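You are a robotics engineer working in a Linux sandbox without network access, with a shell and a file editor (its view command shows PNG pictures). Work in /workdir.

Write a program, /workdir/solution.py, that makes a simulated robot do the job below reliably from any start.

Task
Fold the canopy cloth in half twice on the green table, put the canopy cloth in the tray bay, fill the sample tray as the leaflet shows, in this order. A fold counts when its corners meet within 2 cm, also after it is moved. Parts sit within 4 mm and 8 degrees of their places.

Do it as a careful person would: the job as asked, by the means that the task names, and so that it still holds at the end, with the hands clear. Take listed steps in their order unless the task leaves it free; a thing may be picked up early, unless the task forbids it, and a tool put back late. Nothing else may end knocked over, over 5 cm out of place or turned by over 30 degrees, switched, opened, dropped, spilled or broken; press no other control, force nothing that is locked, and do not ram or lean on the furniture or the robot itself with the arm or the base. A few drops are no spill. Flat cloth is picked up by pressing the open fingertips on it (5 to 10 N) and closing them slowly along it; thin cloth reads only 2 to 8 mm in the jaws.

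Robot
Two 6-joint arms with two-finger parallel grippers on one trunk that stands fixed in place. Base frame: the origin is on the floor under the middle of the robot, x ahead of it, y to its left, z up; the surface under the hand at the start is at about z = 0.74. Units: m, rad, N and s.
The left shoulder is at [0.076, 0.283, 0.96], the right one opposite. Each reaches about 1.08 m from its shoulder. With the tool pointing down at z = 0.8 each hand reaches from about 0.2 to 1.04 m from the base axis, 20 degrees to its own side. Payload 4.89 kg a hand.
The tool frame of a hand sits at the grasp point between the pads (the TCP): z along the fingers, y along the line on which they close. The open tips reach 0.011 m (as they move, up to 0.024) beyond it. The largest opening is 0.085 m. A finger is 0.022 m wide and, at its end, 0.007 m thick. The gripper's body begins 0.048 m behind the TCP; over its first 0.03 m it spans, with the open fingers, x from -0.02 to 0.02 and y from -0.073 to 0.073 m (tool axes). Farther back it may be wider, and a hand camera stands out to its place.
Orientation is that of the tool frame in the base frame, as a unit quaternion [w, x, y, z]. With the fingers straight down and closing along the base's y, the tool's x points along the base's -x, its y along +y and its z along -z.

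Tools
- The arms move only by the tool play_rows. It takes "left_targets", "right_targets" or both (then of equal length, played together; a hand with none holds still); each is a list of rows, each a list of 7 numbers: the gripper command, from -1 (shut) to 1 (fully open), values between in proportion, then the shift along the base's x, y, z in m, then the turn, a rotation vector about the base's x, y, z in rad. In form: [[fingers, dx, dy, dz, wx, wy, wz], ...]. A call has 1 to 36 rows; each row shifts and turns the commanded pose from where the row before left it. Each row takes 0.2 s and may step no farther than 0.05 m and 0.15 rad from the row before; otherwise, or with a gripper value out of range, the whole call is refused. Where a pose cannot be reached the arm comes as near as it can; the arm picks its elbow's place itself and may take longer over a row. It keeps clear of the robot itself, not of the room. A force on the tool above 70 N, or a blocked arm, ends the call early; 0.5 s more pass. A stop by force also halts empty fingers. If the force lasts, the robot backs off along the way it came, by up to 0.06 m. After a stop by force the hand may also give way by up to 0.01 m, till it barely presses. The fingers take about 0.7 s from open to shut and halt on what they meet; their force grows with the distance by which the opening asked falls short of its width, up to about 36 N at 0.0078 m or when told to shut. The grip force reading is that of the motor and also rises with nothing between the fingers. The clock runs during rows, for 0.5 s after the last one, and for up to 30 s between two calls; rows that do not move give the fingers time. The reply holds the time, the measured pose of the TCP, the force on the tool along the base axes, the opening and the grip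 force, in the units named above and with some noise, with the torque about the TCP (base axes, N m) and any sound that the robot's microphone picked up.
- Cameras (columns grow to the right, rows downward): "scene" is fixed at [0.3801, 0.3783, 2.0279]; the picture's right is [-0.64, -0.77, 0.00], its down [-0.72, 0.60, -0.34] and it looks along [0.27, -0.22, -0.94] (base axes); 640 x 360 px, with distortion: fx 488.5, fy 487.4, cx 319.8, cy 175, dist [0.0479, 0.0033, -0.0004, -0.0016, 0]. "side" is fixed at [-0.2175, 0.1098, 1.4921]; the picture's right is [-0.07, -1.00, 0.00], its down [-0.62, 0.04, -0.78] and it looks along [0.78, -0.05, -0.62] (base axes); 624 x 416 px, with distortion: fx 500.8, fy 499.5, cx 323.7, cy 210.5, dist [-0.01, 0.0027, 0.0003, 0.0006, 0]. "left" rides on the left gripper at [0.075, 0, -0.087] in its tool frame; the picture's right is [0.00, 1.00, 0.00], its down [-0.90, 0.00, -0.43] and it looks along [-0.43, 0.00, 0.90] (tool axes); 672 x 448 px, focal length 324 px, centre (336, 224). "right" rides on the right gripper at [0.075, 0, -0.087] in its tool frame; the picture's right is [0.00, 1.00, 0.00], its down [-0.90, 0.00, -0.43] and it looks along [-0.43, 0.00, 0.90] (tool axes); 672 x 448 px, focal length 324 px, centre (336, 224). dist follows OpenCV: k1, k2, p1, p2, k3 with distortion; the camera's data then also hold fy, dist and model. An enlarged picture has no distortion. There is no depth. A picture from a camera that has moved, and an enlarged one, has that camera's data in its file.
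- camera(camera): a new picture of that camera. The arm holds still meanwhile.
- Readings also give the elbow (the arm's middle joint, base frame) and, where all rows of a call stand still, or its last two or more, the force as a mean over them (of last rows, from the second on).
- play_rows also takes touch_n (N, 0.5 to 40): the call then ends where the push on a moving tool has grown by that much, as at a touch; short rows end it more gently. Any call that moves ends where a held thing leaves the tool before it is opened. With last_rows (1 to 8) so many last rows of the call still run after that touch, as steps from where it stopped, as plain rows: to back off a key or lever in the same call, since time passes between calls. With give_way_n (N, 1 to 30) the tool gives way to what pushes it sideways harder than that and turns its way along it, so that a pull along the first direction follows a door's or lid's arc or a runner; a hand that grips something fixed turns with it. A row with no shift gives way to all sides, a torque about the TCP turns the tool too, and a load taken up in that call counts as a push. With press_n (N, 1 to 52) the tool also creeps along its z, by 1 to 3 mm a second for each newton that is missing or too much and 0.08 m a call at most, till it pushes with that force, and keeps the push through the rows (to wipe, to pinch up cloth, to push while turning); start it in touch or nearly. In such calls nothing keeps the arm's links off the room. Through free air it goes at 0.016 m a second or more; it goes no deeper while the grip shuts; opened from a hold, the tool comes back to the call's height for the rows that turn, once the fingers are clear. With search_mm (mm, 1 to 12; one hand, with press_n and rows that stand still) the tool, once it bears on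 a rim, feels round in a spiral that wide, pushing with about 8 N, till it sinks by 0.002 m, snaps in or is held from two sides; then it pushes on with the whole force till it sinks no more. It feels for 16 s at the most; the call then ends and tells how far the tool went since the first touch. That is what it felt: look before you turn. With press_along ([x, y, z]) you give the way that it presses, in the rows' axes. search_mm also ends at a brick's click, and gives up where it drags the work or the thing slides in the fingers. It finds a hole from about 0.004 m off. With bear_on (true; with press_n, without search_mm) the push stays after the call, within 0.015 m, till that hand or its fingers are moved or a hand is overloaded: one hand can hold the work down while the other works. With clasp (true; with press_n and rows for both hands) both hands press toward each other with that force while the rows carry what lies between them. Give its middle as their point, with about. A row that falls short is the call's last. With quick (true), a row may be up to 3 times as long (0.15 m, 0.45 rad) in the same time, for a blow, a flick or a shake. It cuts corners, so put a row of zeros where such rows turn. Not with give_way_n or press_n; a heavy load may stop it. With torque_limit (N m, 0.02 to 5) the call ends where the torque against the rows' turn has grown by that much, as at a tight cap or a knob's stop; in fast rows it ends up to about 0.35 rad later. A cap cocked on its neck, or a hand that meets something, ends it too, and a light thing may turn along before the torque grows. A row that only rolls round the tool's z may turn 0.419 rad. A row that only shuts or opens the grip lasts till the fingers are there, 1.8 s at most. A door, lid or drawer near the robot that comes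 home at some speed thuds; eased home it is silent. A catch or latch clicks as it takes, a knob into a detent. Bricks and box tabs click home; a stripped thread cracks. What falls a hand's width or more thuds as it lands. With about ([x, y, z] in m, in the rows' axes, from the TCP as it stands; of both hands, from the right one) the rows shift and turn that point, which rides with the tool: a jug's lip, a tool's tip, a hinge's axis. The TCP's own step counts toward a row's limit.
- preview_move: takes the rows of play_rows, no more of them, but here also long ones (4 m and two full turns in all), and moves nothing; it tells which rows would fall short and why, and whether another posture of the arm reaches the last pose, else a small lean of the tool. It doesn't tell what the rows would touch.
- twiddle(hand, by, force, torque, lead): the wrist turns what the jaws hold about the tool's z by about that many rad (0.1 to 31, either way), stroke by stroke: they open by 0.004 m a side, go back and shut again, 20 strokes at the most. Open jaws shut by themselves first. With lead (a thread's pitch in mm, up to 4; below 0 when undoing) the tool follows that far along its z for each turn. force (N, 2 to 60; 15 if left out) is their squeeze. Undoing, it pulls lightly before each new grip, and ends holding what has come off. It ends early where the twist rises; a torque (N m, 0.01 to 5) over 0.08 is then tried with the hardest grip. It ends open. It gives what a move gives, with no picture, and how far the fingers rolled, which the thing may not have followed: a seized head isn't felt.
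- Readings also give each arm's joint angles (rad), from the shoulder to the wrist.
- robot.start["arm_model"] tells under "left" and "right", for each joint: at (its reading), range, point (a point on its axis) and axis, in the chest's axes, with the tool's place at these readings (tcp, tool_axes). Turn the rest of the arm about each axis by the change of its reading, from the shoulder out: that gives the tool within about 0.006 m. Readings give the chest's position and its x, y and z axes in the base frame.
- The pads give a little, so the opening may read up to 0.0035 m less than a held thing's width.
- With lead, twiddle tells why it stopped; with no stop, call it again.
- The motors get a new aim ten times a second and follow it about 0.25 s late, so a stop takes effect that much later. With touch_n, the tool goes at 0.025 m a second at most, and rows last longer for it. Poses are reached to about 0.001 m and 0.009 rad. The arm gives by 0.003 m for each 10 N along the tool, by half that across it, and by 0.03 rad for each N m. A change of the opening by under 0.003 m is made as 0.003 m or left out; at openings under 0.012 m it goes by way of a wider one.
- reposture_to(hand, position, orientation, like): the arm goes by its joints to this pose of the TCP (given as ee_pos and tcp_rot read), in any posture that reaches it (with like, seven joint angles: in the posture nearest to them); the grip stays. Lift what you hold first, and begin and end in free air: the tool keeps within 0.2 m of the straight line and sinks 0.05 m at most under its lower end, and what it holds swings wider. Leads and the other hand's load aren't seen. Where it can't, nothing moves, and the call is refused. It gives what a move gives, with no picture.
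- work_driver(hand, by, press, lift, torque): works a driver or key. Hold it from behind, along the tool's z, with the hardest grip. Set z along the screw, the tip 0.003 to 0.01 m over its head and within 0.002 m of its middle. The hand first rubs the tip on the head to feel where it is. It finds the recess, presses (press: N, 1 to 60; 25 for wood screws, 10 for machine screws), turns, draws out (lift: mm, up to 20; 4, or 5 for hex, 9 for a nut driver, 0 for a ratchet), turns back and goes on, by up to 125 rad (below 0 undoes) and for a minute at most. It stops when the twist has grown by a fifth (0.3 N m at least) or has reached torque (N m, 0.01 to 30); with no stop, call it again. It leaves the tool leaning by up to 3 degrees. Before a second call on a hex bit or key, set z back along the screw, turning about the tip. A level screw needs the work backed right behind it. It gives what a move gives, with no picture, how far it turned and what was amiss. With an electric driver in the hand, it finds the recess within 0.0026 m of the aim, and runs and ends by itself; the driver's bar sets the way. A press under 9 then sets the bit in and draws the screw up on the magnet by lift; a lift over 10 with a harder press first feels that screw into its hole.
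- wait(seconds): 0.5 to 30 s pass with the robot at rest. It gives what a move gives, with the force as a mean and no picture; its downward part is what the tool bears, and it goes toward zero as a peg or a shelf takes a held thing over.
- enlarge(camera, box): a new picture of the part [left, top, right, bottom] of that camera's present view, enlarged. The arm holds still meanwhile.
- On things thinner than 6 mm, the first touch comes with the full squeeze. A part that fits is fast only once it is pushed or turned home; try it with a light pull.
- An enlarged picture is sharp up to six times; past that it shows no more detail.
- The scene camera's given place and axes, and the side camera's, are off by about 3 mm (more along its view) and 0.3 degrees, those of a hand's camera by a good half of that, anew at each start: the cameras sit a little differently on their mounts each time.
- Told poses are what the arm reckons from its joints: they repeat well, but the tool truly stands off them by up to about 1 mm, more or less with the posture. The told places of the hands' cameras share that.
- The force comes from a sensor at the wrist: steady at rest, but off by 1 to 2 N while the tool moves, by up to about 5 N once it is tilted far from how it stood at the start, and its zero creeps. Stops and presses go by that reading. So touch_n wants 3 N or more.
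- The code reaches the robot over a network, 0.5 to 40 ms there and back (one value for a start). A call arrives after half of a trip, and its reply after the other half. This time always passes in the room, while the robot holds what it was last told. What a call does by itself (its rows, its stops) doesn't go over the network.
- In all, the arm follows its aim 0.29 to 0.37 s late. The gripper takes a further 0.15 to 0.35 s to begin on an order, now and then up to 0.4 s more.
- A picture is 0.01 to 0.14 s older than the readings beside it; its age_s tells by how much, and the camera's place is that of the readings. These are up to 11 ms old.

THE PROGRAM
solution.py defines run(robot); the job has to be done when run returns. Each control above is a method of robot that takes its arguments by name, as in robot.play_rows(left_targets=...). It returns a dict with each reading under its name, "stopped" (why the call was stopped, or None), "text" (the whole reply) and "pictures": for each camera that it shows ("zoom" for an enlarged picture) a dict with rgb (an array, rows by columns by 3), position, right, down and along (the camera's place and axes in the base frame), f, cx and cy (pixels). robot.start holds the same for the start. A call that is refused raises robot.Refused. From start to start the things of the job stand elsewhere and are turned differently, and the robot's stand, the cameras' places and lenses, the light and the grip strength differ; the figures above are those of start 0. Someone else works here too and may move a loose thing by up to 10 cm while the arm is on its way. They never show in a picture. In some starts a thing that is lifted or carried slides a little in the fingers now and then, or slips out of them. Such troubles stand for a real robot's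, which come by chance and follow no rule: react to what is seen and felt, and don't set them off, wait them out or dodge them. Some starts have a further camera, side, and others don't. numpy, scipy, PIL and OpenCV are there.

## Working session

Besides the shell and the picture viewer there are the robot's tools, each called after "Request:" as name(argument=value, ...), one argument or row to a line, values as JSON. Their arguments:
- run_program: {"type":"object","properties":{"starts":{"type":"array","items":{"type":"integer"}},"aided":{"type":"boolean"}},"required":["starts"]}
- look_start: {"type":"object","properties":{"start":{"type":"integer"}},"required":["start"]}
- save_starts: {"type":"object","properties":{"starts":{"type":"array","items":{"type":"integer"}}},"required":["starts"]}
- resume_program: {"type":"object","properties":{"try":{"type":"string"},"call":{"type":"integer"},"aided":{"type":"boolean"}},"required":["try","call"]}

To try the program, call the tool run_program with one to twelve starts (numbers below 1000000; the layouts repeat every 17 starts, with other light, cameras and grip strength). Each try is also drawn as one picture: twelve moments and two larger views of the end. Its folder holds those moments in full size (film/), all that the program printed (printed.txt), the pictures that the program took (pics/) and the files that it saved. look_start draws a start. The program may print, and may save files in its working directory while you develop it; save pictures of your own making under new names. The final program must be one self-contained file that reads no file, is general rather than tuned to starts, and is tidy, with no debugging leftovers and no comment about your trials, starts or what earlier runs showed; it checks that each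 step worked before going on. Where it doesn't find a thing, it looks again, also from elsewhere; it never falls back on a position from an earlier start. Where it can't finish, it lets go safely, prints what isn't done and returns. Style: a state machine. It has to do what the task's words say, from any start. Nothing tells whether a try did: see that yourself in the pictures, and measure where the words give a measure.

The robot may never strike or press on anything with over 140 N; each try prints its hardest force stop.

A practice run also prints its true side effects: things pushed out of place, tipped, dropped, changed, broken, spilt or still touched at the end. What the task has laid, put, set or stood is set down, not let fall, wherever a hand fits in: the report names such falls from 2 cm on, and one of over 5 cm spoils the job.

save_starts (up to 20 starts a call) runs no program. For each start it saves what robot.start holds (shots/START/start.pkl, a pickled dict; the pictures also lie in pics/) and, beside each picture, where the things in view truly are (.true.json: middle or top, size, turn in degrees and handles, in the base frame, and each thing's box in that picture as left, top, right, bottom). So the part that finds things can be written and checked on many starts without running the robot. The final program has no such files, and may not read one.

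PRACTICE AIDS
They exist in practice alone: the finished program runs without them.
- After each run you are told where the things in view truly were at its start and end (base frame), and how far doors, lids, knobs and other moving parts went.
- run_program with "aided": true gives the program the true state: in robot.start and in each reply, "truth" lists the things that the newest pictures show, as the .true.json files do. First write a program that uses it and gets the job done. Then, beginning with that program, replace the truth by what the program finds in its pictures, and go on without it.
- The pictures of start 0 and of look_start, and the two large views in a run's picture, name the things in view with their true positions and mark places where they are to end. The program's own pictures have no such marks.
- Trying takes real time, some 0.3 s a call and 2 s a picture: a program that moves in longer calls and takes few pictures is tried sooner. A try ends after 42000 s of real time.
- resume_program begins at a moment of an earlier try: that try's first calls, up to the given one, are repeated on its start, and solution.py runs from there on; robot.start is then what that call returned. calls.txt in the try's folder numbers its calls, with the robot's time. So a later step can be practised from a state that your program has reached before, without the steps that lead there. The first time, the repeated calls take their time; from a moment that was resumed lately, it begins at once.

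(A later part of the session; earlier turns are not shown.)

```bash
cd /workdir; ls; ls src; wc -l src/*.py
```

```text
__pycache__
build.sh
dev.py
fake.py
fake2.py
fake3.py
kite.py
lib0.py
mont.py
pdata.py
pics
runs
sheet.py
shots
snaps.py
solution.py
src
src_020
src_021
src_022
src_024
src_028
src_029
src_030a
start0
t10.py
t11.py
t12.py
t13.py
t14.py
t15.py
t16.py
t17.py
t18.py
t19.py
t2.py
t20.py
t21.py
t22.py
t23.py
t24.py
t25.py
t26.py
t27.py
t28.py
t29.py
t3.py
t4.py
t5.py
t6.py
t7.py
t8.py
t9.py
t_scene.py
tab.py
tmp
vis.py
vw.py
a_base.py
b_scene.py
c_sheet.py
d_cloth.py
dbg.py
e_parts.py
f_fill.py
g_job.py
x_carry.py
x_drop.py
x_look.py
x_parts.py
x_pinch.py
x_res.py
x_spread.py
   483 src/a_base.py
   266 src/b_scene.py
   161 src/c_sheet.py
   524 src/d_cloth.py
   128 src/dbg.py
   308 src/e_parts.py
   369 src/f_fill.py
   296 src/g_job.py
    37 src/x_carry.py
    16 src/x_drop.py
    10 src/x_look.py
     9 src/x_parts.py
    73 src/x_pinch.py
     2 src/x_res.py
    21 src/x_spread.py
  2703 total
```

```bash
cd /workdir/src; cat a_base.py
```

```text
import collections
import copy
import functools
import itertools

import cv2
import numpy as np
from scipy import ndimage, optimize
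from scipy.spatial.transform import Rotation

HANDS = ("left", "right")
OUTWARD = {"left": -1.0, "right": 1.0}
UP = np.array([0.0, 0.0, 1.0])
FINGERS_DOWN = Rotation.from_quat([0, 1, 0, 0])
JAW_MAX = 0.085
LENS = np.array([0.075, 0.0, -0.087])
SIGHT = np.array([-0.18, 0.0, 0.984])


# ---------------------------------------------------------------- geometry

def norm(v):
    return float(np.linalg.norm(v))


def unit(v):
    v = np.asarray(v, float)
    return v / max(norm(v), 1e-9)


def wrap(angle, period=2 * np.pi):
    return (angle + period / 2) % period - period / 2


def heading(v):
    return float(np.arctan2(v[1], v[0]))


def toward(angle):
    return np.array([np.cos(angle), np.sin(angle)])


def left_of(v):
    return np.array([-v[1], v[0]])


def turned(v, angle):
    return np.asarray(v) @ np.array([toward(angle), left_of(toward(angle))])


def at(xy, z):
    return np.array([xy[0], xy[1], z], float)


def inside(points, size, centre=(0.0, 0.0)):
    return (np.abs(np.asarray(points)[..., :2] - centre) <= np.asarray(size) / 2).all(-1)


class Frame:
    """A level frame, given by its origin and turn in the frame that it is based on."""

    def __init__(self, origin, yaw):
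        self.origin = np.array(origin, float)
        self.yaw = float(yaw)
        self.axes = Rotation.from_euler("z", yaw).as_matrix()

    def to_base(self, p):
        return self.origin + np.asarray(p) @ self.axes.T

    def from_base(self, p):
        return (np.asarray(p) - self.origin) @ self.axes

    def nudged(self, x, y, yaw, z=0.0):
        return Frame(self.origin + [x, y, z], self.yaw + yaw)


class Pose:
    """A tool pose: place, turn about the upright, and the lean of the fingers.

    With no lean the hand's camera sits opposite to toward(yaw) and the jaws
    close across it. The lean is a level vector: where the fingers point, in rad.
    """

    def __init__(self, p, yaw, lean=(0.0, 0.0)):
        self.p = np.array(p, float)
        self.yaw = float(yaw)
        self.lean = np.array(lean, float)
        tilt = Rotation.from_rotvec([self.lean[1], -self.lean[0], 0.0])
        self.rot = tilt * Rotation.from_rotvec(self.yaw * UP) * FINGERS_DOWN
        self.axes = self.rot.as_matrix()

    @staticmethod
    def of(p, rot):
        z = rot.apply(UP)
        lean = unit(z[:2]) * np.arccos(np.clip(-z[2], -1, 1))
        level = Rotation.from_rotvec([-lean[1], lean[0], 0.0]) * rot
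        return Pose(p, heading(level.apply([-1.0, 0, 0])), lean)

    def moved(self, shift):
        return Pose(self.p + shift, self.yaw, self.lean)

    def backed(self, distance):
        return self.moved(-distance * self.axes[:, 2])

    def placed(self, p):
        return Pose(p, self.yaw, self.lean)

    def blend(self, other, s):
        return Pose(self.p + s * (other.p - self.p), self.yaw + s * (other.yaw - self.yaw),
                    self.lean + s * (other.lean - self.lean))


class View:
    """A picture with its camera's data, in a given frame."""

    def __init__(self, picture, frame):
        self.rgb = np.asarray(picture["rgb"])
        self.height, self.width = self.rgb.shape[:2]
        self.eye = frame.from_base(picture["position"])
        axes = np.array([picture[k] for k in ("right", "down", "along")], float) @ frame.axes
        self.axes = Rotation.from_matrix(axes).as_matrix()
        self.focal = np.array([picture["f"], picture.get("fy", picture["f"])], float)
        self.centre = np.array([picture["cx"], picture["cy"]], float) - 0.5
        self.dist = np.array(picture.get("dist", np.zeros(5)), float)
        self.free = np.pad(np.ones((self.height - 4, self.width - 4), np.uint8), 2)

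    def remounted(self, error):
        """The same picture from a camera that is shifted and turned by error, in its own axes."""
        view = copy.copy(self)
        view.eye = self.eye + error[:3] @ self.axes
        view.axes = Rotation.from_rotvec(error[3:]).as_matrix() @ self.axes
        return view

    def _bend(self, n):
        k1, k2, p1, p2, k3 = self.dist[:5]
        x, y = n[..., 0], n[..., 1]
        r2 = np.minimum(x * x + y * y, 3.0)
        k = 1 + r2 * (k1 + r2 * (k2 + r2 * k3))
        return np.stack([x * k + 2 * p1 * x * y + p2 * (r2 + 2 * x * x),
                         y * k + p1 * (r2 + 2 * y * y) + 2 * p2 * x * y], -1)

    def pixel(self, points):
        c = (np.asarray(points, float) - self.eye) @ self.axes.T
        n = c[..., :2] / np.maximum(c[..., 2:], 1e-4)
        return (self._bend(n) if self.dist.any() else n) * self.focal + self.centre

    def ray(self, pixels):
        seen = (np.asarray(pixels, float) - self.centre) / self.focal
        n = seen
        if self.dist.any():
            for _ in range(6):
                n = n + seen - self._bend(n)
        return np.concatenate([n, np.ones_like(n[..., :1])], -1) @ self.axes

    def ground(self, pixels, z=0.0):
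        ray = self.ray(pixels)
        return self.eye + ray * ((z - self.eye[2]) / ray[..., 2:])

    def shows(self, points):
        uv = np.round(np.clip(self.pixel(points), 0, [self.width - 1, self.height - 1])).astype(int)
        return self.free[uv[..., 1], uv[..., 0]] > 0

    def frames(self, points):
        """Whether all the points lie well before the camera, and some of them in its picture."""
        size = np.array([self.width, self.height])
        return ((points - self.eye) @ self.axes[2]).min() > 0.07 and inside(self.pixel(points), size, size / 2).any()

    def without(self, things):
        """The same picture, in which these things count as not seen."""
        view = copy.copy(self)
        view.free = self.free.copy()
        for thing in things:
            view.hide(thing.points())
        return view

    def box(self, points):
        """The part of the picture to enlarge for these points."""
        uv = self.pixel(points)
        size = np.array([self.width, self.height])
        half = size / 2 * np.clip((np.ptp(uv, axis=0) / size).max(), 1 / 6, 1)
        centre = np.clip((uv.min(0) + uv.max(0)) / 2, half, size - half)
        return [*(centre - half), *(centre + half)]

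    def hide(self, points):
        """Marks what lies behind the hull of these points as not seen."""
        points = points[(points - self.eye) @ self.axes[2] > 0.01]
        if len(points) > 2:
            hull = cv2.convexHull(np.clip(self.pixel(points), -9999, 9999).astype(np.int32))
            cv2.fillConvexPoly(self.free, hull, 0)
            cv2.polylines(self.free, [hull], True, 0, int(self.focal[0] / 30))

    def sample(self, points, image=None):
        """The picture's values at a 2-D array of points; 0 outside of it."""
        uv = np.clip(self.pixel(points), -9, 9999).astype(np.float32)
        return cv2.remap(self.rgb if image is None else image, uv[..., 0], uv[..., 1], cv2.INTER_LINEAR)


class Grid:
    """A raster over the table: columns along x, rows along y."""

    def __init__(self, low, high, step):
        self.low, self.step = np.array(low, float), step
        self.size = np.round((np.array(high) - self.low) / step).astype(int) + 1

    def points(self, z=0.0):
        x, y = np.meshgrid(*(self.low[k] + self.step * np.arange(self.size[k]) for k in (0, 1)))
        return np.stack([x, y, np.full_like(x, z)], -1)

    def cell(self, xy):
        return (np.asarray(xy)[..., :2] - self.low) / self.step

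    def place(self, cells):
        return self.low + self.step * np.asarray(cells)

    def read(self, image, xy):
        cells = self.cell(xy)
        return ndimage.map_coordinates(image, [cells[..., 1], cells[..., 0]], order=1, output=float)


class Block:
    """Something in the way: an upright prism over a rectangle with round corners."""

    def __init__(self, centre, size, top, yaw=0.0, radius=0.0):
        self.centre, self.half = np.array(centre[:2], float), np.array(size, float) / 2
        self.top, self.radius = top, radius
        self.axes = np.array([toward(yaw), left_of(toward(yaw))])

    def beside(self, points):
        out = np.abs((points[..., :2] - self.centre) @ self.axes.T) - self.half
        return np.linalg.norm(np.maximum(out, 0), axis=-1) + np.minimum(out.max(-1), 0) - self.radius

    def points(self):
        corners = self.centre + (self.half + self.radius) * [[1, 1], [1, -1], [-1, -1], [-1, 1]] @ self.axes
        return np.array([at(xy, z) for xy in corners for z in (0.0, self.top)])

    def gap(self, points):
        beside, above = self.beside(points), points[..., 2] - self.top
        return np.hypot(np.maximum(beside, 0), np.maximum(above, 0)) + np.minimum(np.maximum(beside, above), 0)


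# ---------------------------------------------------------------- the robot

def finger_length(opening):
    """How far the fingertips reach beyond the TCP."""
    return float(np.interp(opening, [0, 0.045, 0.065, JAW_MAX], [0.0235, 0.0225, 0.019, 0.012]))


@functools.lru_cache(64)
def hand_outline(opening):
    """Points on the outside of the fingers, and of the rest of the hand, in tool axes."""
    def skin(profile):
        rings = np.vstack([np.linspace(a, b, 5) for a, b in zip(profile, profile[1:])])
        return np.vstack([rings * [x, y, 1] for x in (-1, 0, 1) for y in (-1, 1)])

    half, tip = opening / 2, finger_length(opening)
    knuckle = 0.061 + 0.1 * opening, -0.061 - 0.29 * opening
    fingers = skin([(0.011, half, tip - 0.037), (0.011, half, tip), (0.011, half + 0.007, tip),
                    (0.008, half + 0.013, tip - 0.006), (0.008, half + 0.013, tip - 0.036)])
    body = skin([(0.014, half + 0.014, tip - 0.038), (0.014, half + 0.031, tip - 0.045),
                 (0.014, *knuckle), (0.037, 0.03, -0.1), (0.037, 0.03, -0.15)])
    palm = skin([(0.019, 0.0, -0.047), (0.019, 0.025, -0.047)])
    camera = [(x, y, z) for x, z in ((0.088, -0.082), (0.066, -0.092), (0.097, -0.103), (-0.052, -0.082))
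              for y in (-0.013, 0.013)]
    return fingers, np.vstack([body, palm, camera])


Posture = collections.namedtuple("Posture", "stretch pitch roll spine")


class Arm:
    """What one arm can reach, from the robot's own model of it."""

    THICK = np.array([0.07] * 7 + [0.06, 0.06, 0.05])

    def __init__(self, start, hand):
        model = start["arm_model"][hand]
        point = np.array(model["point"]) + start["chest position"]
        tcp = np.array(model["tcp"]) + start["chest position"]
        across = np.array(model["axis"][1])
        self.root = at(point[0], point[1][2])
        self.upper = norm(np.cross(point[3] - point[1], across))
        self.fore = norm(np.cross(point[4] - point[3], across))
        self.offset = float((point[5] - point[0]) @ across)
        self.wrist = float((point[6] - point[5]) @ np.cross(across, UP))
        self.tool = norm(np.cross(tcp - point[5], model["axis"][5]))

    def posture(self, p, axes):
        """The share of its length that the arm stretches, the wrist's pitch and roll, and points along the arm."""
        x, _, z = axes.T
        head = p - self.tool * z
        bearing = self.bearing(head)
        ahead = at(toward(bearing), 0)
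        outward = unit(np.cross(z, np.cross(UP, ahead)))
        wrist = head - self.wrist * outward
        far, high = (wrist - self.root) @ ahead, wrist[2] - self.root[2]
        span = np.hypot(far, high)
        rise = np.arctan2(high, far) + np.arccos(np.clip(
            (self.upper ** 2 + span ** 2 - self.fore ** 2) / (2 * self.upper * span), -1, 1))
        elbow = self.root + self.upper * (np.cos(rise) * ahead + np.sin(rise) * UP)
        end = self.root + far * ahead + high * UP
        spine = np.vstack([np.linspace(elbow, end, 6), (end + wrist) / 2, wrist, wrist - 0.03 * outward, head])
        roll = np.arctan2(np.cross(-x, outward) @ z, -x @ outward)
        pitch = heading([(end - elbow)[2], (end - elbow) @ ahead]) % (2 * np.pi) + heading([outward @ ahead, outward[2]])
        return Posture(float(span / (self.upper + self.fore)), pitch, float(roll), spine)

    def bearing(self, p):
        w = p - self.root
        return heading(w) - float(np.arcsin(np.clip(self.offset / max(norm(w[:2]), 1e-6), -1, 1)))


class Rig:
    """Moves and pictures, in the frame of the work place."""

    STRETCH = 0.978
    PITCH = 4.68
    ROLL = 2.9
    FLOORS = ("table", "plate")

    def __init__(self, robot):
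        self.robot = robot
        self.last = robot.start
        self.arms = {hand: Arm(robot.start, hand) for hand in HANDS}
        self.jaws = {hand: JAW_MAX for hand in HANDS}
        self.frame = Frame([0, 0, 0], 0)
        self.mounts = {hand: np.zeros(6) for hand in HANDS}
        self.blocks = {}

    def call(self, control, **arguments):
        reply = getattr(self.robot, control)(**arguments)
        if "left_ee_pos" in reply:
            self.last = reply
        return reply

    def view(self, camera, box=None):
        """A new picture, or that part of it enlarged."""
        if box is None:
            picture = self.call("camera", camera=camera)["pictures"][camera]
        else:
            picture = self.call("enlarge", camera=camera, box=[int(round(v)) for v in box])["pictures"]["zoom"]
        view = View(picture, self.frame)
        if camera in HANDS:
            pose = self.pose(camera)
            fingers, body = hand_outline(self.width(camera))
            for part in (fingers, body[body[:, 0] < 0.02]):
                for side in (-1, 1):
                    view.hide(pose.p + part[part[:, 1] * side >= 0] @ pose.axes.T)
            view = view.remounted(self.mounts[camera])
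        return view

    def wait(self, seconds):
        self.call("wait", seconds=seconds)

    def width(self, hand):
        return self.last[hand + "_width"]

    def force(self, hand):
        return np.array(self.last[hand + "_contact_force"]) @ self.frame.axes

    def pose(self, hand):
        w, x, y, z = self.last[hand + "_tcp_rot"]
        rot = Rotation.from_euler("z", -self.frame.yaw) * Rotation.from_quat([x, y, z, w])
        return Pose.of(self.frame.from_base(self.last[hand + "_ee_pos"]), rot)

    def tip(self, hand):
        pose = self.pose(hand)
        return pose.p + finger_length(self.width(hand)) * pose.axes[:, 2]

    def posture(self, hand, pose):
        posture = self.arms[hand].posture(self.frame.to_base(pose.p), self.frame.axes @ pose.axes)
        return posture._replace(spine=self.frame.from_base(posture.spine))

    def bearing(self, hand, p):
        """The yaw at which the hand at p has its camera toward the arm."""
        return self.arms[hand].bearing(self.frame.to_base(p)) - self.frame.yaw

    def reaches(self, hand, pose):
        posture = self.posture(hand, pose)
        return posture.stretch <= self.STRETCH and posture.pitch <= self.PITCH and abs(posture.roll) <= self.ROLL

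    def room(self, hand, pose, opening=0.0, without=()):
        """The least gap between the hand or its arm and the known things; fingers may touch what is worked on."""
        fingers, body = (pose.p + points @ pose.axes.T for points in hand_outline(opening))
        points = np.vstack([self.posture(hand, pose).spine, body, fingers])
        thick = np.pad(Arm.THICK, (0, len(body) + len(fingers)))
        return min((float((block.gap(points) - thick)[:-len(fingers) if name in self.FLOORS else None].min())
                    for name, block in self.blocks.items() if name not in without), default=1.0)

    def room_along(self, hand, path):
        """The least room on the way from where the hand is through these poses."""
        poses = [self.unwound(hand, pose) for pose in [self.pose(hand), *path]]
        return min(self.room(hand, a.blend(b, s), self.jaws[hand])
                   for a, b in zip(poses, poses[1:]) for s in np.linspace(0.1, 1, 10))

    def apart(self, poses):
        """The least distance between the middle lines of the two arms at these poses."""
        left, right = (self.posture(hand, poses[hand]).spine for hand in HANDS)
        return float(np.linalg.norm(left[:, None] - right, axis=-1).min())

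    def tipped(self, hand, tip, yaw, lean=(0.0, 0.0), way=None, opening=0.0, most=1.1):
        """The pose with the fingertips at tip that leans no farther along way than the reach needs, or None."""
        way = toward(self.bearing(hand, tip)) if way is None else way
        for more in np.arange(0.0, most, 0.04):
            pose = Pose(tip, yaw, np.asarray(lean) + more * way)
            pose = pose.moved(-finger_length(opening) * pose.axes[:, 2])
            if self.reaches(hand, pose):
                return pose
        return None

    def facing(self, hand, target, distance, yaw=None, sight=SIGHT, pitch=0.0):
        """The steepest pose from which the hand's camera has the target along sight, in the tool's axes."""
        way = self.bearing(hand, target)
        yaw = way if yaw is None else yaw
        for lean in np.arange(0.0, 1.1, 0.05):
            pose = Pose(target, yaw, pitch * toward(yaw) + lean * toward(way))
            pose = pose.moved(-pose.axes @ (LENS + distance * sight))
            if self.reaches(hand, pose):
                break
        return pose

    def unwound(self, hand, pose):
        """The pose with its yaw counted the way that the wrist can roll."""
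        bearing = self.bearing(hand, pose.p)
        return Pose(pose.p, bearing + wrap(pose.yaw - bearing), pose.lean)

    def move(self, paths, speed=0.22, turn=0.7, jaws=None, **options):
        """Takes each hand through its list of poses, both in step; True unless it was stopped."""
        for hand, opening in (jaws or {}).items():
            self.jaws[hand] = opening
        paths = {hand: [self.unwound(hand, pose) for pose in [self.pose(hand)] + list(path)]
                 for hand, path in paths.items()}
        legs = len(next(iter(paths.values()))) - 1
        spans = [max(max(norm(p[k + 1].p - p[k].p) / speed,
                         (abs(p[k + 1].yaw - p[k].yaw) + norm(p[k + 1].lean - p[k].lean)) / turn, 1e-6)
                     for p in paths.values()) for k in range(legs)]
        ends = np.concatenate([[0], np.cumsum(spans)])
        count = int(np.ceil(ends[-1] / 0.2))
        pace = np.ones(count) if count < 3 else np.array([0.35, 0.75] + [1.0] * (count - 2) + [0.7, 0.3])
        marks = np.interp(np.cumsum(pace) / pace.sum() * ends[-1], ends, np.arange(legs + 1))
        rows = {}
        for hand, path in paths.items():
            poses = [path[0]]
            for mark in marks:
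                k = min(int(mark), legs - 1)
                poses.append(path[k].blend(path[k + 1], mark - k))
            rows[hand] = [self.row(hand, b.p - a.p, (b.rot * a.rot.inv()).as_rotvec())
                          for a, b in zip(poses, poses[1:])]
        return self.play(rows, **options)

    def go(self, hand, *poses, jaws=None, **options):
        return self.move({hand: poses}, jaws=None if jaws is None else {hand: jaws}, **options)

    def rest(self, hand):
        """A pose in which the hand is out of the other's way."""
        root = self.frame.from_base(self.arms[hand].root)[:2]
        p = at(root + 0.48 * unit([0.6 * OUTWARD[hand], -0.15] - root), 0.3)
        return self.tipped(hand, p, self.bearing(hand, p))

    def make_way(self, hand, pose, jaws=None):
        """Takes the hand to a pose in free air, and the other hand to its rest."""
        other = HANDS[hand == "left"]
        paths = {hand: [pose]}
        if norm(self.pose(other).p - self.rest(other).p) > 0.02:
            paths[other] = [self.rest(other)]
            if norm((self.pose(other).p - pose.p)[:2]) < 0.25:
                self.move({other: paths.pop(other)})
        return self.move(paths, jaws=None if jaws is None else {hand: jaws})

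    def row(self, hand, shift=(0, 0, 0), spin=(0, 0, 0), jaws=None):
        opening = self.jaws[hand] if jaws is None else jaws
        command = np.clip(2 * opening / JAW_MAX - 1, -1, 1)
        return [float(v) for v in (command, *self.frame.axes @ shift, *self.frame.axes @ spin)]

    def play(self, rows, **options):
        count = len(next(iter(rows.values())))
        for first in range(0, count, 36):
            part = {hand + "_targets": r[first:first + 36] for hand, r in rows.items()}
            if self.call("play_rows", **part, **options)["stopped"]:
                return False
        return True

    def set_jaws(self, jaws):
        self.jaws.update(jaws)
        self.play({hand: [self.row(hand)] for hand in jaws})
```

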